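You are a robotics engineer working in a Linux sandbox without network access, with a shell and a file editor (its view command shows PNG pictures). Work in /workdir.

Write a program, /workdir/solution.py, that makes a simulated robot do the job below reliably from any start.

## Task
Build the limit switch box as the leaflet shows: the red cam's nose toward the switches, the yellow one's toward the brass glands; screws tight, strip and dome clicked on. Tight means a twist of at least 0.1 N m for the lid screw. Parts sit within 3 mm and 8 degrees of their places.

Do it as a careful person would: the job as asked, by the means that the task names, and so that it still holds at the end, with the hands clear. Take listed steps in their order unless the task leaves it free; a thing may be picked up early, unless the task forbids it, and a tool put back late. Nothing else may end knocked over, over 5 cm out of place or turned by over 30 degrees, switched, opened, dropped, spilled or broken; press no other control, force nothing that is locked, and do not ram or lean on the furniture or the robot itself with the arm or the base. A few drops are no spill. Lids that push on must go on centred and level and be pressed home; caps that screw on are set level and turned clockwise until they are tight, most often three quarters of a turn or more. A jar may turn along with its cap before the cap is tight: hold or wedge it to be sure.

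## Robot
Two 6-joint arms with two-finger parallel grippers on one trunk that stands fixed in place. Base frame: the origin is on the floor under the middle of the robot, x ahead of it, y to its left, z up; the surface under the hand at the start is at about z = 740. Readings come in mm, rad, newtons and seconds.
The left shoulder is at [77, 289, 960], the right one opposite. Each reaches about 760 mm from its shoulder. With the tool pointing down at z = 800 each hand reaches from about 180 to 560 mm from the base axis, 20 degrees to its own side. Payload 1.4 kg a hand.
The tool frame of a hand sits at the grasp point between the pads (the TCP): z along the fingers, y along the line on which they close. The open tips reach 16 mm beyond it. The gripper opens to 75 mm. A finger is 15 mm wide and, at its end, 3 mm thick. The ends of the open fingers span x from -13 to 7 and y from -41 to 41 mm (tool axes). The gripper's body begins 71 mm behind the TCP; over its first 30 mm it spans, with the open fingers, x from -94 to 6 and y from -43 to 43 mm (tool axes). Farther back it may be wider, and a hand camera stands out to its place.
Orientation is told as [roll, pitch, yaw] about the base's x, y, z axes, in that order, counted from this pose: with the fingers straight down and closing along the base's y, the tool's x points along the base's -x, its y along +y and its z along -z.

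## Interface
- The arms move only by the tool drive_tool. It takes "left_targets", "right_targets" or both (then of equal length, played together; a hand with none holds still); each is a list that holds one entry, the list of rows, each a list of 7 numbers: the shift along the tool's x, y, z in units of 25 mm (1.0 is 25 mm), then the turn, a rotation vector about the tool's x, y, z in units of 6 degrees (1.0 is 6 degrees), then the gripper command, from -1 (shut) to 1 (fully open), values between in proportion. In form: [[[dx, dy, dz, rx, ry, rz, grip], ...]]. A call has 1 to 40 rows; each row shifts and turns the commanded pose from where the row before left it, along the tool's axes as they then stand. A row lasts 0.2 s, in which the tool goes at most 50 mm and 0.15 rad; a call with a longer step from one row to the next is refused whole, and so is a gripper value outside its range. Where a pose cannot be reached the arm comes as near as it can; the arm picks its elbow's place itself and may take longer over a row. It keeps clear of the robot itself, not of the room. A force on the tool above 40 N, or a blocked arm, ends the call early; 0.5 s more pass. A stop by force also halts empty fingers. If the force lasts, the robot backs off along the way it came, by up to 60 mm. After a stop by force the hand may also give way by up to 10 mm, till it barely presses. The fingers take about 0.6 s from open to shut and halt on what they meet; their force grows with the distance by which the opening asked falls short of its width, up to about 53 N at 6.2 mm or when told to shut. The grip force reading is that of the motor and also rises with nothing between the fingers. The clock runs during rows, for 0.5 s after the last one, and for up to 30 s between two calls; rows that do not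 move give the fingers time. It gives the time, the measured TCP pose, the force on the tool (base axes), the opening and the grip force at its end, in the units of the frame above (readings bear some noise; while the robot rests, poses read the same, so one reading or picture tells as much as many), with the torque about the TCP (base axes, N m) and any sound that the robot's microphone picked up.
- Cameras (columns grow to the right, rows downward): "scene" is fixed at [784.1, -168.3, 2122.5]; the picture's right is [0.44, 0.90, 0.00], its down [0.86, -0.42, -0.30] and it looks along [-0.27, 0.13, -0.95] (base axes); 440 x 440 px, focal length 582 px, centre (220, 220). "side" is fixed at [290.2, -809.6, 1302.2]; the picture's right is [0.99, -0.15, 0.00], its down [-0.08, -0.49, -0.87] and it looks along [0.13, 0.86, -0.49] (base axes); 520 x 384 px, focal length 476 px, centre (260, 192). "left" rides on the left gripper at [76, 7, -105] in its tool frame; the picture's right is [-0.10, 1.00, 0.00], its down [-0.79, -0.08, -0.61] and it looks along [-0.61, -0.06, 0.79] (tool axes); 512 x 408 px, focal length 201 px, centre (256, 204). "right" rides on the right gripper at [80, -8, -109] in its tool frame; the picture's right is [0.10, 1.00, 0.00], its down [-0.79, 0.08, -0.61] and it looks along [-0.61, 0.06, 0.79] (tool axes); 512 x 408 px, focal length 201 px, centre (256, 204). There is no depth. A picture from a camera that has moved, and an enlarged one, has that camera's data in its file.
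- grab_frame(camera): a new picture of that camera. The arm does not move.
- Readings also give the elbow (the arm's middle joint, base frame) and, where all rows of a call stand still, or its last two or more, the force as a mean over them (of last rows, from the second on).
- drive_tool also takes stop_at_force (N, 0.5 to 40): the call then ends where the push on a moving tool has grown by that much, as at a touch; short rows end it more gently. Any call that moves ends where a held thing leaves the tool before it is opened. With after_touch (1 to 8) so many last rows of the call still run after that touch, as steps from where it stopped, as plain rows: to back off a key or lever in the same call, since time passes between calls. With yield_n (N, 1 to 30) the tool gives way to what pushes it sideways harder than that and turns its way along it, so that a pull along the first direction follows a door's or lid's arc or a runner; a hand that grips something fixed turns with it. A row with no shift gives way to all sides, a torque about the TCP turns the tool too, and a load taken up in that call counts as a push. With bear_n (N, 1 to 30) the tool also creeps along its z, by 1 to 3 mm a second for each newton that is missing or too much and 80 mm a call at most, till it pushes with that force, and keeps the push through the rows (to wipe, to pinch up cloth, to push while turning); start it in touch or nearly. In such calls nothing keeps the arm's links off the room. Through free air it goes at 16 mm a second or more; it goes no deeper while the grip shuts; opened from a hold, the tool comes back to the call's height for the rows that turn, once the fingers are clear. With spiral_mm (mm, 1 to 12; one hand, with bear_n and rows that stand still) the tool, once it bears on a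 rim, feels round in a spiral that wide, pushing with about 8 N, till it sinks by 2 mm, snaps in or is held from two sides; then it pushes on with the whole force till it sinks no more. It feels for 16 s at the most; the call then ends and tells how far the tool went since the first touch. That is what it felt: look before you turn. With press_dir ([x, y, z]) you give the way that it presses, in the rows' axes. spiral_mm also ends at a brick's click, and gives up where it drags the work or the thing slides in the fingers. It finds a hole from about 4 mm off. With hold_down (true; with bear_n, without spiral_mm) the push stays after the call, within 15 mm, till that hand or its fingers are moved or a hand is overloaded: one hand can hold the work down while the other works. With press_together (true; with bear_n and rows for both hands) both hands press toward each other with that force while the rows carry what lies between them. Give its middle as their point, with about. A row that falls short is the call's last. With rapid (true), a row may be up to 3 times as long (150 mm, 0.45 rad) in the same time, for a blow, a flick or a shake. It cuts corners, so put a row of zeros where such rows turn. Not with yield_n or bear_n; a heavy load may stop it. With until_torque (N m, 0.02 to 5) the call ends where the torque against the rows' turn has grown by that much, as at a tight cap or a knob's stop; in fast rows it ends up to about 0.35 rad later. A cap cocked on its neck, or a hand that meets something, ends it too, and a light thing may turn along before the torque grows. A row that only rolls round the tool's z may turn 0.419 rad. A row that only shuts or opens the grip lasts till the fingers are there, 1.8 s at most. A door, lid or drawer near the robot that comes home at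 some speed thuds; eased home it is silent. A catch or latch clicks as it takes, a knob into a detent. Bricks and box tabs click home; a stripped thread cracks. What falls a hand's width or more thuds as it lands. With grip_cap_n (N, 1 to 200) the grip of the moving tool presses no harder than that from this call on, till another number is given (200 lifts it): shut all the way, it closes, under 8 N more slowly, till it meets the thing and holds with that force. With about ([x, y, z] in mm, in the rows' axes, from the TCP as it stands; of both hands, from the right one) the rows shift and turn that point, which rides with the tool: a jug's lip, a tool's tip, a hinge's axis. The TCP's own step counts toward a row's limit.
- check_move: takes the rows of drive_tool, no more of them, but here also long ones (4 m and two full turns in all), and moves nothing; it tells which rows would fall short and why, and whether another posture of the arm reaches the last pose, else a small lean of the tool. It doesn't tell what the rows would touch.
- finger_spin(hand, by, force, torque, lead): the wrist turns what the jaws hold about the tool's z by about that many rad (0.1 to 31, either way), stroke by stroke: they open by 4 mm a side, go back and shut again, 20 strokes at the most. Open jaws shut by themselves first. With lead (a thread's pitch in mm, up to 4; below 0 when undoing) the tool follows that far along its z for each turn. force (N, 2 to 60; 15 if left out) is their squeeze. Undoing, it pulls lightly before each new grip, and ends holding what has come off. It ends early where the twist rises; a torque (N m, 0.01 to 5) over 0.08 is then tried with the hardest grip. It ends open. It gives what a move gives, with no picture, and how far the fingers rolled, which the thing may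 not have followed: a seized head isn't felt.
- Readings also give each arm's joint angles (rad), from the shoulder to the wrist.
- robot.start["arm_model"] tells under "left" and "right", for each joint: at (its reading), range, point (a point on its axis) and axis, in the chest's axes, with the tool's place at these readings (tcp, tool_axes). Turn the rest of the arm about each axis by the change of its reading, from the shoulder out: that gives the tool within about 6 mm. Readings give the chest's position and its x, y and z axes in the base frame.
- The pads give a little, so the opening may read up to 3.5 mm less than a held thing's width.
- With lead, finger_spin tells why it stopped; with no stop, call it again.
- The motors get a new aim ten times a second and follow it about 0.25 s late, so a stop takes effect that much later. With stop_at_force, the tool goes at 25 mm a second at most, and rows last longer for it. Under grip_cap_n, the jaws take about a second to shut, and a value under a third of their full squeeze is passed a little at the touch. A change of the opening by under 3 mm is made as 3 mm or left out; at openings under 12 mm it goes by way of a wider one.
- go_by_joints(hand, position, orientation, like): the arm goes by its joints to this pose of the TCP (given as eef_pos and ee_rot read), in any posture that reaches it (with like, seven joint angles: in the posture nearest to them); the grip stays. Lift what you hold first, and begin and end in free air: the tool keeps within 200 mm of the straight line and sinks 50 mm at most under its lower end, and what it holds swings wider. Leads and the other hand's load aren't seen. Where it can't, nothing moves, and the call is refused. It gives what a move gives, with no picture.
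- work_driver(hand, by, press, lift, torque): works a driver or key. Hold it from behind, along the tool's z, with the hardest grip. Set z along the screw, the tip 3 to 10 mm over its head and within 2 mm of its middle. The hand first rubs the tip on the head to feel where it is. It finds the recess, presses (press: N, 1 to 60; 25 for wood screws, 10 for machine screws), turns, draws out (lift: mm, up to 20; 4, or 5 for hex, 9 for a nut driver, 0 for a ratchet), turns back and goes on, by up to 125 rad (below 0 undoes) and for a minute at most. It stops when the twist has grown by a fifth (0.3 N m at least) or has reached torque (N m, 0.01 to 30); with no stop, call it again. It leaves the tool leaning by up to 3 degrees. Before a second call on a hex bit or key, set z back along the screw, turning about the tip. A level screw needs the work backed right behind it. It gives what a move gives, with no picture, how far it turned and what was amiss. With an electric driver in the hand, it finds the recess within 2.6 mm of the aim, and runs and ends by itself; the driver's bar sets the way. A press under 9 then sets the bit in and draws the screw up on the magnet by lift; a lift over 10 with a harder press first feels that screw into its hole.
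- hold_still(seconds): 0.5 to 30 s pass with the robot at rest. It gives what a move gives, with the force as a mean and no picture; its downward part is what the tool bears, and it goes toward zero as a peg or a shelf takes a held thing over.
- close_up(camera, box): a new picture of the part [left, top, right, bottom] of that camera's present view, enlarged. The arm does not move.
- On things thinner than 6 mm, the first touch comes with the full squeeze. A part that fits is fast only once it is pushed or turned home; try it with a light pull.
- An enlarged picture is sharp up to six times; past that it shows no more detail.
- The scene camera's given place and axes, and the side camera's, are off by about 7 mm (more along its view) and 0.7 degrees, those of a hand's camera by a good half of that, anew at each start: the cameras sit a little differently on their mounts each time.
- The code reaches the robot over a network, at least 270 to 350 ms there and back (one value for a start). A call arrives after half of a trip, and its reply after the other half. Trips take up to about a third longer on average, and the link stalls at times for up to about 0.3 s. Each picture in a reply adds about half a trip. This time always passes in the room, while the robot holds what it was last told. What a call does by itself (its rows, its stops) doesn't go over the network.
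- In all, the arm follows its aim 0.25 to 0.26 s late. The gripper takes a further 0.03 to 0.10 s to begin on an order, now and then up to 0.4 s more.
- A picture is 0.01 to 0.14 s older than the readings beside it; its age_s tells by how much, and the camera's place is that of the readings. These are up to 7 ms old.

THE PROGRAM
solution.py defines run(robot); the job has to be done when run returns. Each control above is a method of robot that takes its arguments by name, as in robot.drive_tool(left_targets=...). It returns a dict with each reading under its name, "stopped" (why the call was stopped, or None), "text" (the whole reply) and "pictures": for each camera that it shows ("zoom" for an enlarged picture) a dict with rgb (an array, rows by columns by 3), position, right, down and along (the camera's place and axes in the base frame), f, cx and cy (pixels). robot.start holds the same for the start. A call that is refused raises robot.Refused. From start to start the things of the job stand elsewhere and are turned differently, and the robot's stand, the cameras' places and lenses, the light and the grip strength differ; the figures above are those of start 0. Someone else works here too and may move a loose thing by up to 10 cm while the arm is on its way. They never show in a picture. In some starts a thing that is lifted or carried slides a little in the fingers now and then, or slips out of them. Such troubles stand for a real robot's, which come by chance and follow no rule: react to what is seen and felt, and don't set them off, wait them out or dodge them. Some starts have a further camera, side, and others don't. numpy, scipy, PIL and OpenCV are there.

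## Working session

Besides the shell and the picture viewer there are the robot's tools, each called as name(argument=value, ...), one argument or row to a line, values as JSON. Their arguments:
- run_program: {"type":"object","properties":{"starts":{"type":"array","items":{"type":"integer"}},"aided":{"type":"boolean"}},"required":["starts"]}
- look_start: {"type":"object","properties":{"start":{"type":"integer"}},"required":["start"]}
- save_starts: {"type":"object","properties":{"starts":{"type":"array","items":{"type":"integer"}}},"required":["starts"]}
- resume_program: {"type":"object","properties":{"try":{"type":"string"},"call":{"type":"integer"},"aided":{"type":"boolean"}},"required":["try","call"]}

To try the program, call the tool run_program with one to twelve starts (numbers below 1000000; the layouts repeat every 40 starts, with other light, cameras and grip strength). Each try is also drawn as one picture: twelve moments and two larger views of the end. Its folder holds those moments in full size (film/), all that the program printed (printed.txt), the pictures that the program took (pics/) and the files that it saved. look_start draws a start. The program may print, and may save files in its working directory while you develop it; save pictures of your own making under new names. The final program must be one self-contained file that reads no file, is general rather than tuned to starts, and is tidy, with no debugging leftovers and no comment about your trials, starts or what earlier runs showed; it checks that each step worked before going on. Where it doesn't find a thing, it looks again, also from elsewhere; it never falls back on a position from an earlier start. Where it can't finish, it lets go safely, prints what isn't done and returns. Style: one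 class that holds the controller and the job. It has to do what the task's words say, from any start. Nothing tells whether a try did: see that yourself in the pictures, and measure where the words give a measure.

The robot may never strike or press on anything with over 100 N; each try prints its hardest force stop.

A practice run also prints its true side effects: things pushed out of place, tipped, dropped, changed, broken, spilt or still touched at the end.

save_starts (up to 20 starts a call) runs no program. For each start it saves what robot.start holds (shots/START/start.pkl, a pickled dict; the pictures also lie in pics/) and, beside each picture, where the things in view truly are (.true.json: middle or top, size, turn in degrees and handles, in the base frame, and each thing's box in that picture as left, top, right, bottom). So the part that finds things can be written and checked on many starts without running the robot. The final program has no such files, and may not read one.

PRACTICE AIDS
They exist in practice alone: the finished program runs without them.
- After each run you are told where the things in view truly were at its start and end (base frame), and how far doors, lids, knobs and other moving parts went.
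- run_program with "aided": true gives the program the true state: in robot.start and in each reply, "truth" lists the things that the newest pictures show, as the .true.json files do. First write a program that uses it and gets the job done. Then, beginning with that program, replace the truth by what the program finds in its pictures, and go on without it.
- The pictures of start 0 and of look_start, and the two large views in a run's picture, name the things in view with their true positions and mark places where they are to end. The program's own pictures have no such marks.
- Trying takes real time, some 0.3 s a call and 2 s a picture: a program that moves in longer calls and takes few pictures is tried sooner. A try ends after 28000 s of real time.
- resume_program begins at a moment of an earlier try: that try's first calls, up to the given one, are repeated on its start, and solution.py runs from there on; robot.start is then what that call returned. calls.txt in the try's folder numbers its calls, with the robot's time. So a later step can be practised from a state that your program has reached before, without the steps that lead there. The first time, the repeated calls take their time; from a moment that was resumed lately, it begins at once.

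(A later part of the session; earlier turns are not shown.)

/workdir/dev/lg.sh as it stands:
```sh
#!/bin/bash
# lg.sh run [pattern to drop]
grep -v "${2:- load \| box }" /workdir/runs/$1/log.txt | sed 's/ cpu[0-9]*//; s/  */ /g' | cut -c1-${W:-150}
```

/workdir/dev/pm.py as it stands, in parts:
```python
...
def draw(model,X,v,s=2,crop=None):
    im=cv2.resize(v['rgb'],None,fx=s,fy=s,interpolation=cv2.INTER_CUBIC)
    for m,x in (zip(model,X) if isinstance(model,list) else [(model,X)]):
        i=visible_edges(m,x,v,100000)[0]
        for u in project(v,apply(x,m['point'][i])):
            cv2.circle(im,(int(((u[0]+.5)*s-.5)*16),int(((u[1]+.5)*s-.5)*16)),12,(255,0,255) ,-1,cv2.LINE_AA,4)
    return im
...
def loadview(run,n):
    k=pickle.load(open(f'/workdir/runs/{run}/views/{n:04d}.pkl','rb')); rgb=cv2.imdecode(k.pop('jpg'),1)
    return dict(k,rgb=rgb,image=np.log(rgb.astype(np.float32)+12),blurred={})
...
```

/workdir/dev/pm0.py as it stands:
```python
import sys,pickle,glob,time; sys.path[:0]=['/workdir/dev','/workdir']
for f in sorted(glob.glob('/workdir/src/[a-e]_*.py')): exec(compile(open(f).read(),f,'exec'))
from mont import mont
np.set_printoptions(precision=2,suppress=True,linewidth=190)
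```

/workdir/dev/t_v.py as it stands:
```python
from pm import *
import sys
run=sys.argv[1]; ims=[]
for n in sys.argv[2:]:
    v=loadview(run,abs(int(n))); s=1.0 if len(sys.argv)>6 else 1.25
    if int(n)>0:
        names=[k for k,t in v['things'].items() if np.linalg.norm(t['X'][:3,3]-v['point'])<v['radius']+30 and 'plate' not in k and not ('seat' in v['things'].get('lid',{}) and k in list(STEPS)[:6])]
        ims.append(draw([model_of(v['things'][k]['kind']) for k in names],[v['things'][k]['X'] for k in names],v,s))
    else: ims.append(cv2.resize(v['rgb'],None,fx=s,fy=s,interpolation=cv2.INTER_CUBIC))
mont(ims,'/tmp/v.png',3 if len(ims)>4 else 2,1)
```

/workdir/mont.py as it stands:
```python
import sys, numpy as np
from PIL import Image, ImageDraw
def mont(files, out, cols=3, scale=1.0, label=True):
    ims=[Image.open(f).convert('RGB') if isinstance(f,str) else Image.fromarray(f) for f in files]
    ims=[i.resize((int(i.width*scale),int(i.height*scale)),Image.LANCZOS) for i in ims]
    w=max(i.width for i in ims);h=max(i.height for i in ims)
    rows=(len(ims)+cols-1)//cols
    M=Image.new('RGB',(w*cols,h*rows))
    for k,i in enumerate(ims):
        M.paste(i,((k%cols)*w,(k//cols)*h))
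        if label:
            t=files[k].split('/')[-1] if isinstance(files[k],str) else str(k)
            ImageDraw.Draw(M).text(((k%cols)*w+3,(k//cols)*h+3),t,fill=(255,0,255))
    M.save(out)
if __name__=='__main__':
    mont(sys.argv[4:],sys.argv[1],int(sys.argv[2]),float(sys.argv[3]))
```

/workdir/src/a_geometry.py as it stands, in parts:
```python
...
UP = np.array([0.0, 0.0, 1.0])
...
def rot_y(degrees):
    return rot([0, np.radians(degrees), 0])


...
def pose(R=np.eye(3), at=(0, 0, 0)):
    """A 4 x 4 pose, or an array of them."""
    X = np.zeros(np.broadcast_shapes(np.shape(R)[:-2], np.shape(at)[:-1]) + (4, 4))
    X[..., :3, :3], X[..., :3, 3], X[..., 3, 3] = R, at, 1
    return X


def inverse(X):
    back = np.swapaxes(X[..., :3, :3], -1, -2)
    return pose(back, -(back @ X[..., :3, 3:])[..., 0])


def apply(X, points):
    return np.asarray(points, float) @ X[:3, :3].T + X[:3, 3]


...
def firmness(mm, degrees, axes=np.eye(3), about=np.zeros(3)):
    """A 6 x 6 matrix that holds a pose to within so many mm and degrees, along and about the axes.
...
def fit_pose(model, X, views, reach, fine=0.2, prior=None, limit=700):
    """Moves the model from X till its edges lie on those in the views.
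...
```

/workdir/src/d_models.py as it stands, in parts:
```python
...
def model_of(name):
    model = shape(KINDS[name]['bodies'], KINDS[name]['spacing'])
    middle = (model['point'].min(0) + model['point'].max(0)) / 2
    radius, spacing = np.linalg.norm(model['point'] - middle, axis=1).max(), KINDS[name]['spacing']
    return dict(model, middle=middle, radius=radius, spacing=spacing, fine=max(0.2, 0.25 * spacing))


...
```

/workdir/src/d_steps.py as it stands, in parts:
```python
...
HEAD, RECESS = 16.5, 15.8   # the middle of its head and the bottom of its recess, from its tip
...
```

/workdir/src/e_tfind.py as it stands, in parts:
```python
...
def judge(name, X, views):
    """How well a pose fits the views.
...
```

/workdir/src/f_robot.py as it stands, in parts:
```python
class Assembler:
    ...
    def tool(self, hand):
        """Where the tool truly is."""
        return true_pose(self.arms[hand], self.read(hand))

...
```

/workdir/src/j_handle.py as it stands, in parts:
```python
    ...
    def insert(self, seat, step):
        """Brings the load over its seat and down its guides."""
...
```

```bash
cd /workdir; W=140 dev/lg.sh 032_start22 ' box \|lower\|sag\|grip_cap'
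```

```text
[0 0s] PLAN first screw right 6.39 True 11.0 3.0
[3 970s] watch first screw 0.89 1.57 [ 0.85 -0.21 -3.51]
[6 978s] watch first screw 0.95 0.9 [-0.19 -0.83 0.81]
[8 982s] watch first screw 0.95 0.21 [-0.42 0.49 0.18]
[10 987s] grip first screw 9.6 11.0 31.7 [-0.71 -0.32 -1.48]
[13 991s] load first screw 1.07 1.08 [ 0.98 -0.01 1.17 -0.08 0.2 -0.21]
[15 996s] load first screw 1.06 1.07 [ 1.01 -0.02 0.91 -0.02 -0.53 -0.24]
[30 1025s] inspect first screw 0.93 [ 367.7 -309.01 751.17] 96.11 78.51
[30 1025s] PLAN first screw right 2.31 False 11.0 90.0
[33 1031s] watch first screw 0.88 2.5 [-0.27 1.2 -0.43]
[36 1038s] watch first screw 0.91 0.28 [ 0.43 0.03 -0.19]
[38 1042s] watch first screw 0.91 0.83 [ 0.07 -0.41 0. ]
[40 1048s] grip first screw 9.6 11.0 32.9 [ 0.16 -0.27 -0.09]
[43 1052s] load first screw 1.11 1.11 [ 0.29 0.07 -0.04 0.01 0.3 0.14]
[50 1072s] stroke [-0.41 -0.75 1.01] [-0.3, -0.8, -0.6] 9.6 32.6
[51 1075s] stroke [-1.91 -1.03 -4.42] [0.9, 0.8, -1.1] 9.6 31.9
[52 1078s] stroke [ -1.97 -4.98 -10.38] [0.5, -0.1, -2.4] 9.6 31.9
[53 1081s] stroke [ 0.69 -3.57 -4.26] [0.4, 0.1, 0.0] 9.6 32.1
[55 1083s] load first screw 0.62 0.78 [ 0.39 0.67 0.49 -0.47 1.3 -0. ]
[55 1083s] SLID [ 0.21 0.88 6.34 0.3 7.24 -0.26]
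[55 1083s] UPEND 2 [-7.27 0.32] [-1.59 1. 20.52] [0.9, -1.7, -1.3]
[57 1087s] load first screw 0.83 0.84 [ 0.98 -0.08 -0.25 0.26 2.8 -0.04]
[57 1087s] UPEND 0.5 [-10.08 0.58] [-1.41 1. 20.4 ] [1.3, -2.3, -0.8]
[59 1089s] load first screw 0.81 0.81 [-0.04 -0. 0.23 0.21 0.95 -0.05]
[59 1089s] UPEND -1 [-8.23 0.53] [-1.91 1.06 20.78] [0.4, -2.5, -0.7]
[61 1091s] load first screw 0.82 0.87 [-0.03 -0.22 0.09 0.88 -0.37 -0.13]
[61 1091s] UPEND -2.5 [-6.9 1.21] [-1.52 1.04 20.6 ] [0.4, -0.1, 0.6]
[63 1093s] load first screw 0.8 0.84 [ 0.01 -0.18 -0.01 0.68 -0.46 -0.1 ]
[63 1093s] UPEND -4 [-6.81 1.01] [-1.45 1.03 20.5 ] [0.4, 0.3, -0.5]
[65 1097s] MISHAP the first screw sits badly in the fingers
[73 1115s] load first screw 0.81 0.81 [-0.06 0.02 0.17 0.1 -0.66 -0.06]
[88 1162s] inspect first screw 0.92 [356.39 320.02 748.17] 152.03 78.3
[88 1162s] PLAN first screw left 7.23 True 11.0 3.0
[91 1170s] watch first screw 0.9 0.88 [-1.56 2.13 -4.03]
[94 1178s] watch first screw 0.91 1.81 [ 0.25 -0.03 -0.91]
[96 1182s] watch first screw 0.91 0.3 [-0.28 0.17 0.19]
[98 1188s] grip first screw 9.6 11.0 33.5 [-0.69 -0.34 -0.26]
[101 1191s] load first screw 0.99 0.99 [-0.51 0.04 0.25 0.03 -0.14 0.26]
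[103 1199s] load first screw 1.04 1.03 [-0.44 -0.04 0.19 0.11 -0.02 0.45]
[115 1225s] inspect first screw 0.9 [364.79 323.72 747.74] -66.58 53.94
[115 1225s] PLAN first screw left 1.16 False 11.0 60.0
[118 1230s] watch first screw 0.96 1.12 [ 1.28 -1.88 -1.16]
[121 1238s] watch first screw 0.91 4.41 [ 0.16 -0.31 0.49]
[123 1241s] watch first screw 0.94 3.25 [-0.13 -0.02 -0.85]
[125 1247s] grip first screw 9.6 11.0 33.2 [ 0.34 -0.68 -1.17]
[128 1251s] load first screw 0.97 0.98 [-0.69 -0.1 1.31 0.49 -0.69 -0.6 ]
[136 1275s] stroke [-1.19 1.73 -2.15] [-1.3, 1.3, -0.5] 9.6 33.2
[137 1278s] stroke [-1.82 1.64 -3.84] [0.6, 0.1, -0.5] 9.6 32.8
[138 1281s] stroke [ 0.24 2.46 -10.06] [2.4, 0.5, -1.4] 9.6 33.1
[139 1282s] stroke [ 0.79 3.22 -2.5 ] [0.9, 0.3, -1.0] 9.6 33.3
[141 1285s] load first screw 0.81 0.82 [ 0.38 -0.62 1.5 -0.8 -3. -0.07]
[141 1285s] UPEND 2 [ 3.01 -0.8 ] [ 0.66 -0.72 14.66] [1.7, 0.3, -0.2]
[146 1299s] load first screw 0.84 0.91 [ 0.84 -0.89 1.08 1.43 -1.56 0.05]
[146 1299s] SLID [ -3.61 -1.43 3.39 0.56 -12.33 -0.27]
[147 1299s] OFFSET [-1.78 -0.52 54.14 0.94 -8.52 0.98] [0.5, -1.7, -0.1]
[150 1307s] load first screw 0.92 0.91 [-0.01 -0.06 0.07 -0.08 0.25 0.07]
[151 1307s] OFFSET [-1.17 -0.89 33.53 -0.48 0.19 -0.08] [0.3, -0.1, 1.0]
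[153 1312s] load first screw 0.92 0.91 [-0.03 -0.09 0.06 0.15 -0.18 0.12]
[154 1312s] OFFSET [ 0.79 -1.07 12.37 -0.64 -0. 0.03] [0.1, 0.7, 0.1]
[156 1316s] load first screw 0.92 0.91 [ 0.02 -0.17 -0.05 0.33 -0.29 0.16]
[157 1316s] OFFSET [ 0.61 -0.77 13.08 -0.43 0.05 -0.13] [0.3, 0.4, 0.1]
[159 1320s] load first screw 0.94 0.94 [-0.05 -0.04 0.04 -0.01 -0.58 0.09]
[160 1320s] OFFSET [ 0.04 -0.95 13.63 0.3 -0.33 0.09] [-1.3, 1.0, -0.3]
[163 1328s] load first screw 0.86 0.9 [ 0.67 -0.25 0.16 0.23 2.67 0.05]
[164 1328s] OFFSET [ 2.02 -2.62 4.48 -1.18 1.99 0.45] [-0.9, 3.2, 0.7]
[166 1332s] load first screw 0.85 0.69 [ 0.36 -0.15 -0.17 0.23 0.37 0.08]
[167 1332s] OFFSET [ 1.78 -0.27 1.73 0.43 -2.02 -0.3 ] [-0.4, -0.9, 0.2]
[169 1336s] load first screw 0.88 0.73 [ 0.22 -0.16 0.25 -0. 1.63 0.04]
[170 1336s] OFFSET [-0.1 0.41 1.44 0.22 0.39 0.16] [0.1, 1.0, 1.6]
[175 1342s] CONFIRM first screw 0.76 [-0.9 -1.04 0.36 0.44 1.6 0.33]
[175 1342s] STATE first_screw
[175 1342s] PLAN second screw right 8.54 True 11.0 27.0
[179 1358s] watch second screw 0.82 0.8 [ 0.02 0.37 -0.25]
[182 1366s] watch second screw 0.87 0.57 [-0.37 -1.14 -0.14]
[184 1370s] watch second screw 0.9 0.06 [-0.46 -0.84 0.5 ]
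[186 1376s] grip second screw 9.6 11.0 33.5 [ 0.24 -0.56 0.3 ]
[189 1379s] load second screw 1.03 1.03 [-0.51 -0.29 -0.29 -0.14 0.2 -0.68]
[191 1385s] load second screw 1.05 1.05 [-0.64 -0.27 -0.03 -0.08 0. -0.43]
[204 1418s] inspect second screw 0.87 [466.86 8.33 745.49] -134.8 78.65
[204 1418s] PLAN second screw left 2.05 False 11.0 75.0
[207 1426s] watch second screw 0.77 4.3 [-0.67 -1.57 -0.53]
[210 1433s] watch second screw 0.81 2.01 [-0.32 0. -0.62]
[212 1438s] watch second screw 0.85 0.12 [ 0.51 0.4 -0.21]
[214 1444s] grip second screw 9.6 11.0 33.3 [ 1.72 -0.15 0.1 ]
[217 1447s] load second screw 0.99 1.0 [ 0.16 -0.88 -0.04 0.69 -0.08 -2.51]
[224 1464s] stroke [-1.2 1.93 -3.84] [1.7, -0.6, -0.5] 9.6 32.8
[225 1466s] stroke [-0.65 1.19 -5.34] [0.5, 0.6, -0.8] 9.6 33.6
[226 1469s] stroke [ 1.48 2.5 -13.47] [1.7, 0.0, -2.2] 9.6 32.9
[227 1471s] stroke [ 1.62 3.13 -5.4 ] [0.0, 0.2, -0.9] 9.6 32.2
[229 1473s] load second screw 0.84 0.86 [ 1.4 -0.61 1.47 -0.53 0.81 0.1 ]
[229 1473s] UPEND 2 [-0.81 -0.53] [ 1.35 -0.89 15.41] [2.4, 0.4, 0.1]
[233 1479s] load second screw 0.83 0.86 [ 1.81 -0.4 1.09 1.1 2.03 -0.04]
[234 1479s] OFFSET [-6.52 -2.41 54.43 1.48 -1.2 0.59] [4.5, -3.0, -0.2]
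[237 1487s] load second screw 0.86 0.98 [ 1.76 -0.44 1.22 1.59 1.33 -0.01]
[237 1487s] SLID [ 8.04 -0.4 -0.23 0.68 36.75 -0.16]
[238 1487s] OFFSET [ 4.93 1.74 36.7 7.01 -33.74 0.5 ] [-0.5, 0.3, -0.5]
[241 1500s] MISHAP the left hand did not get where it should
[248 1514s] load second screw 1.03 1.05 [ 0.33 0.05 -0.35 -0.15 0.37 0.12]
[262 1543s] inspect second screw 0.92 [351.73 336.35 742.37] 5.21 78.5
[262 1543s] PLAN second screw left 2.14 False 11.0 75.0
[265 1549s] watch second screw 0.88 9.33 [0.48 0.27 0.44]
[267 1554s] watch second screw 0.9 2.38 [ 0.19 -0.93 0.67]
[269 1558s] watch second screw 0.85 2.1 [-0.22 0.78 -0.42]
[271 1563s] grip second screw 9.6 11.0 32.1 [-0.9 -0.16 -1.17]
[274 1567s] load second screw 1.02 1.02 [ 0.88 -0.07 1.17 0.11 0.23 -0.39]
[281 1586s] stroke [-0.89 0.73 -1.94] [1.9, -0.6, -0.6] 9.6 32.3
[282 1589s] stroke [-2.12 1.51 -4.53] [-0.2, 0.8, -0.3] 9.6 32.8
[283 1592s] stroke [ 0.56 2.89 -12.91] [1.2, 0.3, -2.1] 9.6 32.7
[284 1594s] stroke [ 1.31 3.38 -3.87] [-0.2, 0.4, 0.0] 9.6 31.5
[286 1596s] load second screw 0.81 0.98 [ 2.08 -0.4 0.18 -0.25 2.35 -0.01]
[286 1596s] SLID [ 9.07 0.12 -2.34 -0.57 35.6 0.57]
[286 1596s] UPEND 2 [-35.78 -0.71] [ 0.29 -0.03 16.01] [1.5, -0.3, 0.2]
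[288 1598s] load second screw 0.97 0.97 [ 0.14 0.03 -0.12 -0.09 0.36 0.07]
[288 1598s] UPEND 0.5 [-36.14 -0.82] [ 0.34 -0.03 15.95] [2.5, 0.4, -0.2]
[290 1600s] load second screw 0.96 0.96 [ 0.09 0.03 -0.07 -0.12 0.35 0.1 ]
[290 1600s] UPEND -1 [-36.13 -0.87] [ 0.29 -0.05 16. ] [2.7, 0.5, 1.5]
[292 1602s] load second screw 0.97 0.97 [ 0.1 0.02 -0.1 -0.1 0.25 0.09]
[292 1602s] UPEND -2.5 [-36.03 -0.84] [ 0.33 -0.05 15.95] [3.1, 0.2, -0.4]
[294 1604s] load second screw 0.97 0.97 [ 0.11 0.02 -0.13 -0.07 0.21 0.05]
[294 1604s] UPEND -4 [-35.99 -0.8 ] [ 0.35 -0.04 15.92] [3.1, 1.3, -0.7]
[296 1608s] MISHAP the second screw sits badly in the fingers
[302 1618s] load second screw 1.05 1.05 [ 0.13 0.04 -0.16 -0.12 0.01 0.09]
[318 1651s] inspect second screw 0.87 [376.64 338.38 742.1 ] 76.15 78.2
[318 1651s] PLAN second screw left 1.86 False 11.0 75.0
[321 1656s] watch second screw 0.84 3.67 [1.97 0.18 1.12]
[323 1661s] watch second screw 0.86 0.67 [ 0.42 -0.38 -0.59]
[325 1665s] watch second screw 0.8 0.55 [ 0.37 -0.69 0.06]
[327 1670s] grip second screw 9.6 11.0 32.4 [-0.02 -0.25 0.29]
[330 1674s] load second screw 1.05 1.05 [ 0.32 0.19 -0.01 -0.13 0.2 0.6 ]
[336 1690s] stroke [-0.52 1.9 -2.62] [1.7, -0.6, -0.1] 9.6 32.0
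[337 1693s] stroke [-1.06 2.51 -4.51] [1.3, 0.1, -0.4] 9.6 32.2
[338 1696s] stroke [ 0.01 4.34 -13.06] [2.1, -0.2, -2.0] 9.6 32.3
[339 1697s] stroke [ 1.66 4.67 -3.22] [0.4, 0.8, 0.0] 9.6 32.2
[341 1700s] load second screw 0.8 0.84 [ 0.68 -0.51 1.1 0.91 -1.6 0.02]
[341 1700s] UPEND 2 [1.61 0.91] [ 1.45 -0.23 15.15] [-0.1, 0.6, 0.4]
[345 1706s] load second screw 0.84 0.89 [ 1.61 -0.41 1.2 1. 0.78 -0.02]
[346 1706s] OFFSET [-1.49 -1.03 51.46 0.61 -2.37 -0.04] [2.8, -0.2, 0.8]
[348 1710s] load second screw 0.84 0.89 [ 1.98 -0.5 1.01 1.4 1.74 -0.08]
[349 1710s] OFFSET [ 1.3 -0.15 34.51 0.76 -0.82 -0.15] [-1.6, 1.3, 0.0]
[351 1715s] load second screw 0.86 0.75 [ 1.72 0.47 1.16 -0.49 0.81 0.02]
[352 1715s] OFFSET [ 0.22 -1.02 12.56 -2.19 0.38 -0.15] [0.1, 0.6, -0.3]
[355 1722s] load second screw 0.77 0.69 [ 2.48 0.04 0.65 -0.02 2.11 0.05]
[356 1722s] OFFSET [ 2.33 -0.09 12.88 0.75 -1.11 -0.27] [0.5, -0.6, -0.1]
[358 1726s] load second screw 0.85 0.88 [ 2.55 -0.54 0.58 1.42 1.92 0.02]
[359 1726s] OFFSET [-0.92 0.46 15.5 1.42 0.35 0.11] [-0.8, 0.1, 0.6]
[362 1736s] load second screw 0.71 0.65 [ 2.95 -0.11 0.37 0.13 3.26 0.01]
[363 1736s] OFFSET [-1.02 -1.43 7.19 -0.97 -1.44 0.38] [0.6, -0.2, 1.3]
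[365 1740s] load second screw 0.63 0.6 [ 1.66 -0.19 0.59 -0.29 -1.59 -0.02]
[366 1740s] OFFSET [-3.96 0.29 7.11 -1.2 4.75 0.48] [0.9, 0.1, 4.5]
[369 1746s] load second screw 0.76 0.76 [ 2.7 0.03 0.74 0. 3.65 -0.05]
[370 1746s] OFFSET [ 1.03 1.77 5.95 1.84 -4.38 -0.15] [0.6, 0.0, 2.5]
[372 1750s] load second screw 0.51 0.52 [ 4.17 -0.2 1.29 0.3 4.19 -0.18]
[373 1750s] OFFSET [-1.16 1.56 2.96 1.08 -0.34 0.58] [0.1, 0.0, 3.4]
[375 1753s] load second screw 0.5 0.5 [ 2.99 0.73 0.8 -0.14 3.5 -0.04]
[376 1753s] OFFSET [-2.15 0.22 3.49 0.11 0.54 0.26] [1.0, 1.2, 1.1]
[379 1758s] load second screw 0.49 0.53 [ 2.87 -0. 0.9 0.13 4.13 0.04]
[380 1758s] OFFSET [-1.75 1.06 3.08 0.47 0.1 0.03] [-0.9, 1.5, 1.6]
[383 1763s] load second screw 0.47 0.51 [ 2.86 -0.47 0.48 0.1 4.06 0.01]
[384 1763s] OFFSET [-1.54 0.99 3.09 0.41 0.48 0.01] [-0.9, 1.2, 2.2]
[385 1766s] MISHAP the second screw did not go down
[395 1787s] load second screw 0.78 0.83 [ 2.5 -0.88 1.02 0.17 3.62 0.04]
[409 1826s] inspect second screw 0.95 [ 366.5 -312.83 756.47] -57.4 77.85
[409 1826s] PLAN second screw right 7.5 True 11.0 3.0
[412 1834s] watch second screw 0.94 1.94 [-0.47 -1.36 -5.03]
[415 1842s] watch second screw 0.96 0.51 [-0.41 0.32 -0.28]
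[417 1846s] watch second screw 1.01 0.96 [ 0.12 -0.12 -0.01]
[419 1852s] grip second screw 9.6 11.0 32.8 [ 0.11 -0.15 0.35]
[422 1855s] load second screw 1.05 1.04 [ 0.22 -0.02 0.07 0.04 0.03 -0.03]
[424 1858s] load second screw 1.03 1.03 [ 0.13 -0.06 0.23 0.06 0.07 0.08]
[440 1891s] inspect second screw 0.81 [ 350.98 -174.1 744.53] 132.29 79.15
[440 1891s] PLAN second screw left 2.81 False 11.0 105.0
[444 1908s] watch second screw 0.91 0.64 [0.84 0.65 4.12]
[448 1918s] watch second screw 0.94 0.26 [-1.19 0.2 0.14]
[451 1926s] watch second screw 0.93 0.37 [-0.69 0.13 0.17]
[453 1931s] grip second screw 9.6 11.0 32.2 [-0.72 -1.54 0.46]
[456 1935s] load second screw 1.04 1.04 [-1.12 0.34 -0.91 0.15 -0.26 0.63]
[463 1954s] stroke [-0.01 1.11 -3.57] [2.3, -1.2, -0.7] 9.6 32.4
[464 1956s] stroke [-0.87 1.71 -6.67] [0.8, 0.4, -0.4] 9.6 32.3
[465 1959s] stroke [ 3.46 4.77 -11.14] [2.0, -0.1, -2.7] 9.6 31.9
[466 1961s] stroke [ 3.46 3.2 -3.02] [-0.6, 0.5, -0.6] 9.6 32.0
[468 1963s] load second screw 0.85 0.87 [ 2.3 -0.82 1.01 -0.35 2.31 -0.22]
[468 1963s] UPEND 2 [-2.33 -0.34] [ 3.99 -0.77 13.54] [1.1, -0.2, -0.6]
[470 1965s] load second screw 0.85 0.85 [ 1.74 -0.87 0.99 -0.26 -0.09 -0.27]
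[470 1965s] UPEND 0.5 [ 0.09 -0.26] [ 4.13 -0.79 13.51] [2.6, -0.6, -0.7]
[474 1972s] load second screw 0.89 0.9 [ 1.35 -0.88 1.31 -0.13 -0.05 -0.24]
[475 1972s] OFFSET [-1.79 -0.33 57.27 -0.17 0.03 -0.23] [3.8, -1.6, -0.2]
[478 1980s] load second screw 0.87 0.91 [ 2.09 -0.86 1.38 -0.12 3.32 -0.15]
[479 1980s] OFFSET [ 1.81 1.47 35.65 2.06 -2.65 -0.53] [0.1, -0.2, -0.1]
[481 1984s] load second screw 0.87 0.89 [ 2.72 -1.05 0.98 0.63 4.51 -0.1 ]
[482 1984s] OFFSET [-0.82 0.28 14. 1.11 -0.73 0.33] [-0.3, 0.6, -0.3]
[484 1988s] load second screw 0.9 0.87 [ 2.39 -0.12 1.2 0.5 3.52 -0.04]
[485 1988s] OFFSET [ 0.52 -0.81 13.58 -0.77 1.08 -0.44] [0.3, -0.4, 0.2]
[487 1993s] load second screw 0.89 0.88 [ 2.13 0.32 1.31 -0.45 2.91 0.07]
[488 1993s] OFFSET [ 0.6 -0.34 12.29 -1.19 0.34 -0.11] [-0.4, 1.4, -0.2]
[491 2002s] load second screw 0.62 0.61 [2.57 0.04 1.29 0.21 4.12 0.03]
[492 2002s] OFFSET [ 0.45 -1.35 6.21 0.55 -0.55 0.05] [0.5, 0.1, 2.0]
[494 2006s] load second screw 0.64 0.57 [2.46 0.23 1.22 0.06 3.59 0. ]
[495 2006s] OFFSET [-1.21 1.03 6.1 0.15 0.18 -0.1 ] [0.6, 0.3, 3.6]
[498 2011s] load second screw 0.65 0.64 [2.73 0.36 1.16 0.13 4.56 0.09]
[499 2011s] OFFSET [-0.46 0.76 5.89 0.75 -0.71 -0.27] [-0.2, 1.1, 3.4]
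[502 2017s] load second screw 0.64 0.69 [ 3.27 0.58 1.1 -0.1 5.24 0.08]
[503 2017s] OFFSET [-0.51 1.22 5.52 0.44 -0.71 0.05] [0.1, -0.2, 2.5]
[506 2022s] load second screw 0.63 0.62 [3.05 0.6 0.92 0.21 3.57 0.06]
[507 2022s] OFFSET [-0.58 0.89 5.81 -0.39 1.55 0.09] [-0.6, 0.3, 3.8]
[508 2026s] MISHAP the second screw did not go down
[518 2047s] load second screw 0.79 0.87 [ 0.34 -1.14 0.35 0.81 0.93 -0.16]
[518 2047s] SLID [ 4.3 -1.08 2.17 0.32 15.07 0.5 ]
[521 2058s] MISHAP the left hand did not get where it should
[531 2082s] load second screw 0.9 0.91 [ 0.85 0.17 0.2 -0.54 2.9 0.2 ]
[546 2119s] inspect second screw 0.85 [ 376.42 -322.01 756.5 ] -127.33 76.74
[546 2119s] PLAN second screw right 7.52 True 11.0 3.0
[549 2130s] watch second screw 0.81 5.58 [ 1.56 -0.27 -2.93]
[552 2138s] watch second screw 0.92 2.67 [-0.45 0.33 -2.1 ]
[554 2142s] watch second screw 0.93 0.76 [ 0.44 0.5 -0.47]
[556 2148s] grip second screw 9.6 11.0 33.0 [-0.07 0.58 -0.49]
[559 2151s] load second screw 1.06 1.07 [-0.83 -0.49 0.25 0.33 -0.41 1.28]
[561 2154s] load second screw 1.04 1.04 [-0.59 -0.49 0.1 0.36 -0.11 1.29]
[576 2183s] inspect second screw 0.85 [ 349.13 -158.89 745.05] -22.96 78.33
[576 2183s] PLAN second screw left 3.09 False 11.0 75.0
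[581 2202s] watch second screw 0.73 1.21 [-2.85 -0.97 3.01]
[585 2212s] watch second screw 0.74 0.72 [-0.03 -0.24 -0.32]
[588 2220s] watch second screw 0.8 0.85 [0.68 0.67 0.53]
[590 2225s] grip second screw 9.6 11.0 33.9 [-1.2 0.23 -2.83]
[593 2229s] load second screw 1.0 1.0 [-0.77 -0.02 0.54 0.07 -0.44 -0.18]
[600 2250s] stroke [-0.09 1.05 -1.6 ] [1.7, -1.3, 0.8] 9.6 33.2
[601 2253s] stroke [-0.74 0.57 -2.6 ] [-0.1, -0.9, -1.6] 9.6 34.1
[602 2256s] stroke [ 0.34 2.04 -11.79] [1.0, -0.9, -1.3] 9.6 33.5
[603 2257s] stroke [ 1.27 2.19 -1.53] [-0.3, -0.1, -1.1] 9.6 33.9
[605 2260s] load second screw 0.7 0.77 [-0.34 -0.56 0.72 0.27 -2.28 0.04]
[605 2260s] SLID [-2.85 -0.93 4.75 0.37 -6.7 -0.27]
[605 2260s] UPEND 2 [6.73 0.35] [-1.65 -0.79 19.28] [1.5, -0.2, 0.4]
[609 2266s] load second screw 0.8 0.82 [0.02 0.03 0.1 0.58 0.52 0.06]
[610 2266s] OFFSET [-0.73 0.44 53.92 0.68 -0.52 0.13] [1.1, -0.2, -0.6]
[613 2274s] load second screw 0.8 0.83 [-0. 0.11 -0.05 0.39 -0.01 -0.1 ]
[614 2274s] OFFSET [-0.02 -0.82 35.03 -0.3 0.57 0.16] [-0.9, -1.2, 0.0]
[616 2278s] load second screw 0.84 0.85 [-0.5 0.55 0.79 -0.37 0.2 -0.14]
[617 2278s] OFFSET [-0.2 0.51 13.42 -0.75 -0.37 0.06] [-0.5, -0.5, -0.4]
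[620 2286s] load second screw 0.58 0.57 [ 0.61 0.47 -0.06 -0.26 1.99 -0.09]
[621 2286s] OFFSET [ 2.38 -3.65 1.51 -0.61 -1.76 -0.01] [1.1, -0.3, -0.8]
[623 2290s] load second screw 0.6 0.33 [ 1.02 0.52 -0.32 -0.35 1.79 -0.1 ]
[624 2290s] OFFSET [-0.73 -1.68 1.73 -0.18 -0.07 0.22] [1.7, -0.9, 1.6]
[629 2296s] CONFIRM second screw 0.83 [-0.06 1.44 -0.38 -3.12 3.14 0.36]
[629 2296s] STATE second_screw
```

```bash
cd /workdir/dev; export OMP_NUM_THREADS=1 OPENBLAS_NUM_THREADS=1; python3 t_v.py 032_start22 43 55 141 229 237 286 341 468 605; python3 - <<'E'
from pm import *
for n in (43,128,217,274,330,456,593):
    v=loadview('032_start22',n); G=v['load']['G']; print(n,apply(G,[0,0,16.5]),np.degrees(np.arctan2(G[0,2],-G[2,2])))
E
```

```text
43 [ 0.  0. 14.] -90.0
128 [ 0.  0. 12.] -60.00000000000001
217 [ 0. -0. 14.] -75.0
274 [ 0. -0. 14.] -75.0
330 [ 0. -0. 14.] -75.0
456 [ 3.5  0.  13.5] -105.0
593 [ 0. -0. 14.] -75.0
```

View /tmp/v.png

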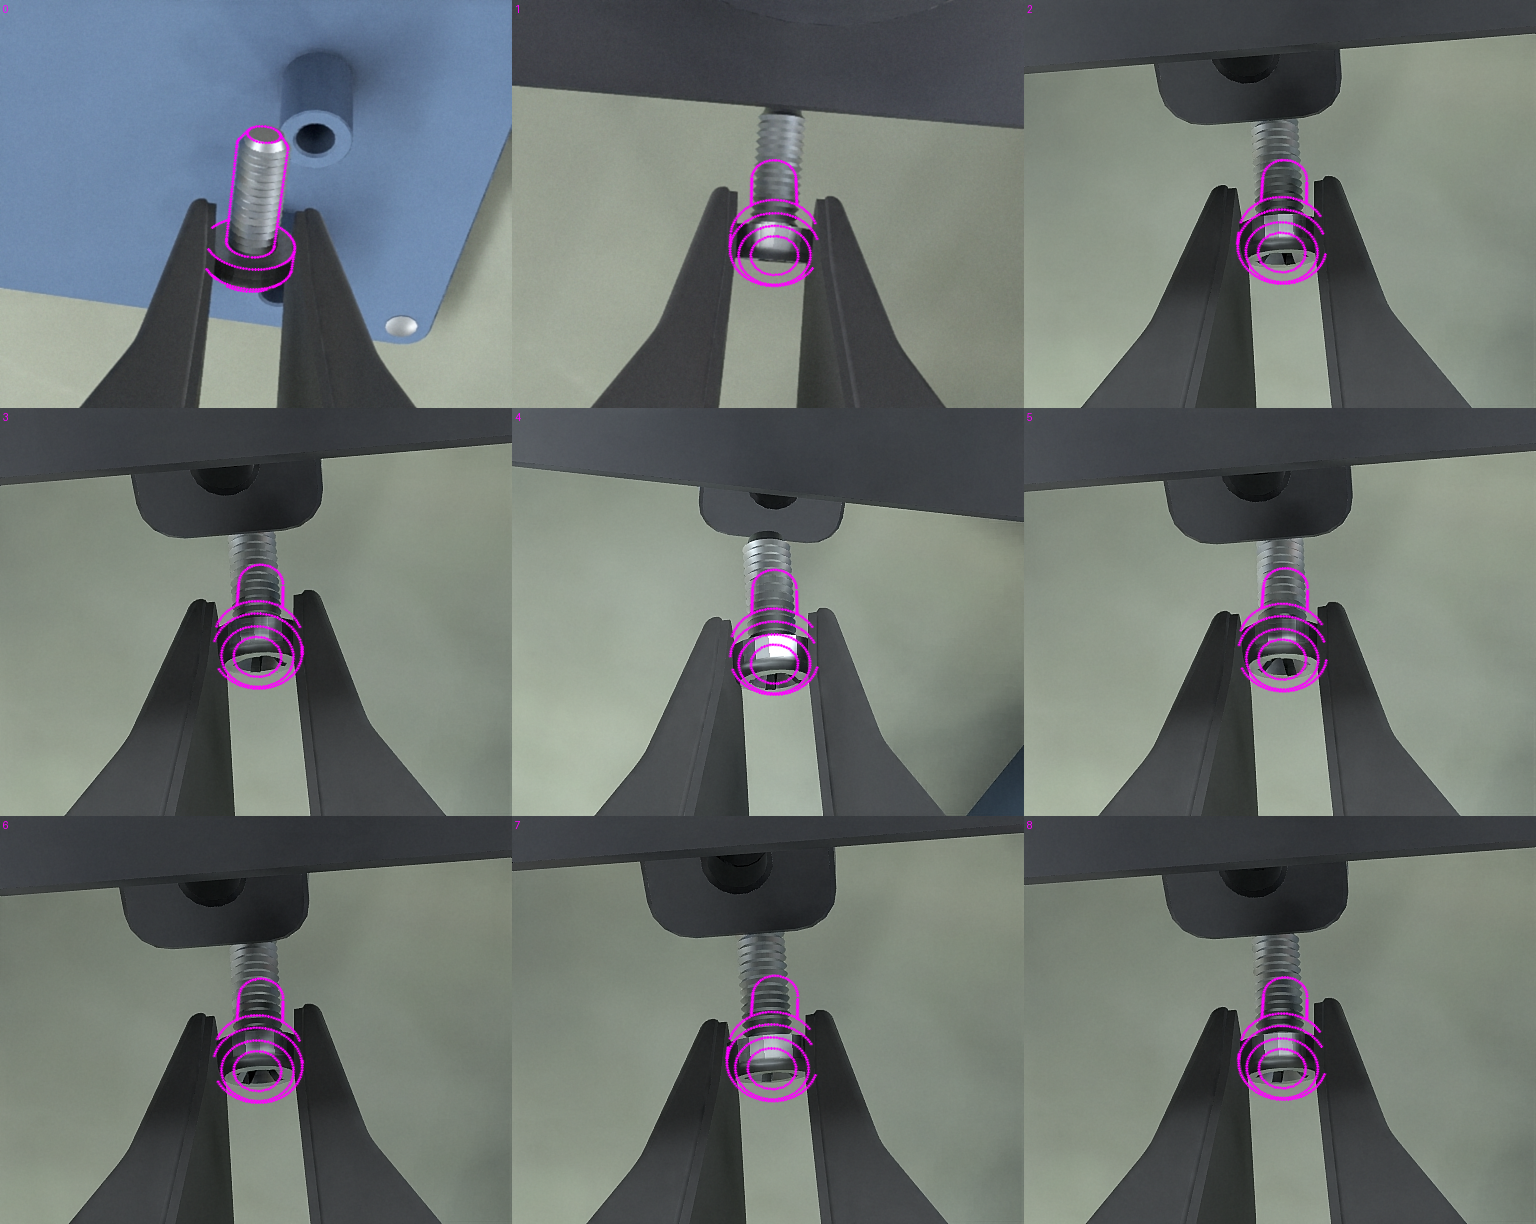

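```bash
cd /workdir/dev; export OMP_NUM_THREADS=1 OPENBLAS_NUM_THREADS=1; sed -n '/^def fit_pose/,$p' ../src/a_geometry.py; sed -n '/^def best_fit/,$p' ../src/c_search.py;  sed -n '/^def screw_bodies/,/^def /p' ../src/d_models.py; cat > /tmp/t5.py <<'E'
import sys; sys.path.insert(0,'/workdir/dev')
from pm import *
model=model_of('screw'); ims=[]
for n0,n in ((43,73),(128,146),(217,233),(217,237),(274,302),(330,345),(330,395),(456,474),(593,609)):
    G=loadview('032_start22',n0)['load']['G']; v=loadview('032_start22',n); tool=v['tool']
    head=pose(at=apply(G,HEAD*UP)); out=[]; t0=time.time()
    for turn in range(0,130,7):
        X=tool@head@pose(rot_y(-turn))@inverse(head)@G
        Y,s,_=fit_pose(model,X,[v],2,model['fine'],(X,firmness([1,.5,1],[2,4,2],tool[:3,:3],HEAD*X[:3,2])))
        g=inverse(tool)@Y; out.append((*judge('screw',Y,[v]),s,np.degrees(np.arctan2(g[0,2],-g[2,2])),Y,apply(g,HEAD*UP)))
    print(n,' '.join(f'{o[3]:.0f}:{o[0]:.2f}/{o[1]:.2f}' for o in out if -65<o[3]<20),round(time.time()-t0,1))
    b=max(out,key=lambda o:o[1]); print('  ',b[3],b[5]); ims.append(draw(model,b[4],v,1))
mont(ims,'/tmp/v.png',3,1)
E
python3 /tmp/t5.py
```

```text
def fit_pose(model, X, views, reach, fine=0.2, prior=None, limit=700):
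    """Moves the model from X till its edges lie on those in the views.

    prior is a pose and a 6 x 6 firmness that holds the fit near it. Returns the pose, the share
    of the edges that found a match, and the firmness of the result.
    """
    width, score, H = reach / 2, 0.0, np.zeros((6, 6))
    damping = np.diag([1, 1, 1] + 3 * [np.var(model['point'], 0).sum()])
    while True:
        matches = [m for m in (match_edges(model, X, v, 2.5 * width, limit) for v in views) if m]
        if not matches:
            return X, 0.0, np.zeros((6, 6))
        for shrink in (1.0, 0.85, 0.7, 0.6) if width > fine else (1.0,) * 4:
            H, g, found, count = np.zeros((6, 6)), np.zeros(6), 0.0, 0.0
            for match in matches:
                points = apply(X, model['point'][match['index']])
                error, trust, slope, quality = edge_errors(match, points, max(width * shrink, fine))
                J = np.c_[slope, cross(points - X[:3, 3], slope)]
                trust = trust * min(1.0, 60 / len(trust))
                H += (J.T * trust) @ J
                g += (J.T * trust) @ error
                found += quality @ match['weight']
                count += match['weight'].sum()
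            firm = H + damping * 0.02 / width ** 2
            if prior is not None:
                firm, g = firm + prior[1], g + prior[1] @ gap(X, prior[0])
            X, score = nudged(X, np.linalg.solve(firm, g)), found / count
        if width <= fine:
            return X, score, H
        width = max(width * 0.5, fine)
def best_fit(model, guesses, views, reach, fine=0.2, prior=None, hops=8):
    """The best fit from several guesses. It is then jolted, in case it has caught on neighbouring edges."""
    def rough(X, far):
        X, score, H = fit_pose(model, X, views, far, 2.5 * fine, prior, 200)
        strain = gap(X, prior[0]) @ prior[1] @ gap(X, prior[0]) if prior else 0
        return X, score - 0.004 * strain, H

    X, score, H = max((rough(X, reach) for X in guesses), key=lambda fit: fit[1])
    dice = np.random.default_rng(0)
    levers = np.r_[1, 1, 1, np.full(3, np.sqrt(np.var(model['point'], 0).sum()))]
    for hop in range(hops if score > 0 else 0):
        firm, ways = np.linalg.eigh(H / np.outer(levers, levers))
        jolt = ways @ (dice.normal(size=6) / np.sqrt(firm / firm[-1] + 0.04)) / levers * reach / 5
        X, score, H = max((X, score, H), rough(nudged(X, jolt), reach * 0.6), key=lambda fit: fit[1])
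    return fit_pose(model, X, views, 5 * fine, fine, prior)


def visible_spots(model, X, view, limit=200):
    """Indices of the model's coloured spots that the view shows."""
    eye = apply(inverse(X), view['camera'][:3, 3])
    index = np.flatnonzero((unit(eye - model['spot']) * model['facing']).sum(1) > 0.2)
    index = index[in_frame(view, project(view, apply(X, model['spot'][index])))]
    index = index[::len(index) // (2 * limit) + 1]
    faces = np.vstack([model['faces'], apply(inverse(X), view['blockers'])])
    return index[~hidden(model['spot'][index], faces, eye)]


def colour_match(model, X, view):
    """The share of the model's visible spots that have their colour in the view."""
    index = visible_spots(model, X, view)
    u, v = np.round(project(view, apply(X, model['spot'][index]))).astype(int).T
    colours = model['colour'][index]
    return sum(likeness(view, colour)[v, u][colours == colour].sum() for colour in set(colours)) / max(len(index), 1)
def screw_bodies():
    return [turned((1.9, 0), (2.93, 1.5), (2.93, 15), (5.42, 15), (5.42, 17.9), (4.36, 19.05), colour='grey'),
            mark(ring(2.9, n=16), 19.05, weight=0.5)]


def drum_bodies():
73 -56:0.88/0.36 -53:0.90/0.37 -52:0.89/0.37 -51:0.90/0.38 -51:0.89/0.37 -43:0.83/0.37 -32:0.67/0.24 -23:0.73/0.29 -11:0.72/0.28 -6:0.68/0.25 -1:0.64/0.23 8:0.60/0.18 18:0.58/0.16 0.2
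   -51.16669231851908 [-0.07 -0.01 14.66]
146 -55:0.91/0.42 -42:1.08/0.59 -42:1.08/0.59 -42:1.08/0.59 -41:1.08/0.58 -41:1.08/0.58 -28:0.86/0.42 -16:0.83/0.39 -3:0.70/0.29 5:0.81/0.38 10:0.81/0.38 19:0.80/0.35 20:0.79/0.35 0.2
   -41.863003240369146 [-0.5   0.04 13.26]
233 -59:0.91/0.42 -52:0.90/0.40 -39:1.05/0.54 -39:1.05/0.54 -39:1.05/0.54 -38:1.03/0.52 -32:0.91/0.43 -15:0.82/0.37 -4:0.71/0.29 1:0.82/0.37 11:0.71/0.28 18:0.69/0.26 18:0.81/0.35 0.2
   -39.43286689958238 [ 0.19 -0.08 14.3 ]
237 -61:0.89/0.40 -53:0.88/0.39 -39:1.03/0.52 -39:1.03/0.52 -39:1.02/0.52 -39:1.02/0.52 -23:0.82/0.37 -13:0.82/0.36 -8:0.82/0.36 4:0.74/0.31 11:0.72/0.28 18:0.76/0.31 0.2
   -39.18640543938906 [ 0.26 -0.03 14.16]
302 -61:0.88/0.37 -56:0.87/0.36 -53:0.88/0.36 -51:0.89/0.41 -43:0.84/0.37 -35:1.05/0.53 -35:1.05/0.52 -21:0.79/0.33 -16:0.73/0.30 -6:0.69/0.26 2:0.64/0.23 11:0.66/0.24 18:0.63/0.20 0.2
   -35.42665666386542 [ 0.89  0.04 15.05]
345 -62:0.85/0.37 -53:0.90/0.40 -41:1.05/0.54 -41:1.05/0.54 -40:1.03/0.53 -40:1.04/0.53 -27:0.82/0.37 -14:0.80/0.35 -4:0.72/0.30 3:0.72/0.29 10:0.71/0.28 19:0.69/0.26 0.2
   -40.662353520426656 [ 0.26 -0.03 14.47]
395 -64:0.98/0.47 -62:0.98/0.46 -62:0.98/0.45 -54:0.97/0.42 -53:0.97/0.42 -47:0.84/0.37 -36:0.82/0.36 -31:0.84/0.37 -25:0.84/0.37 -17:0.81/0.35 -9:0.73/0.29 0:0.64/0.22 11:0.60/0.18 20:0.59/0.16 0.2
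   -63.542448816141 [ 0.03 -0.03 14.36]
474 -64:0.83/0.37 -60:0.84/0.38 -48:1.03/0.54 -48:1.03/0.55 -37:0.84/0.39 -29:0.86/0.40 -27:0.86/0.41 -20:0.83/0.38 -14:0.88/0.43 -7:0.87/0.41 -2:0.88/0.43 7:0.81/0.37 11:0.80/0.35 0.2
   -47.84443660281978 [ 1.92 -0.01 13.29]
609 -53:0.90/0.40 -44:1.01/0.51 -44:1.01/0.51 -43:1.02/0.51 -43:1.02/0.51 -32:0.85/0.39 -25:0.81/0.36 -16:0.80/0.36 -5:0.79/0.35 3:0.80/0.35 10:0.77/0.33 14:0.76/0.31 19:0.69/0.25 0.2
   -43.99863727483327 [-0.71  0.   14.63]
```

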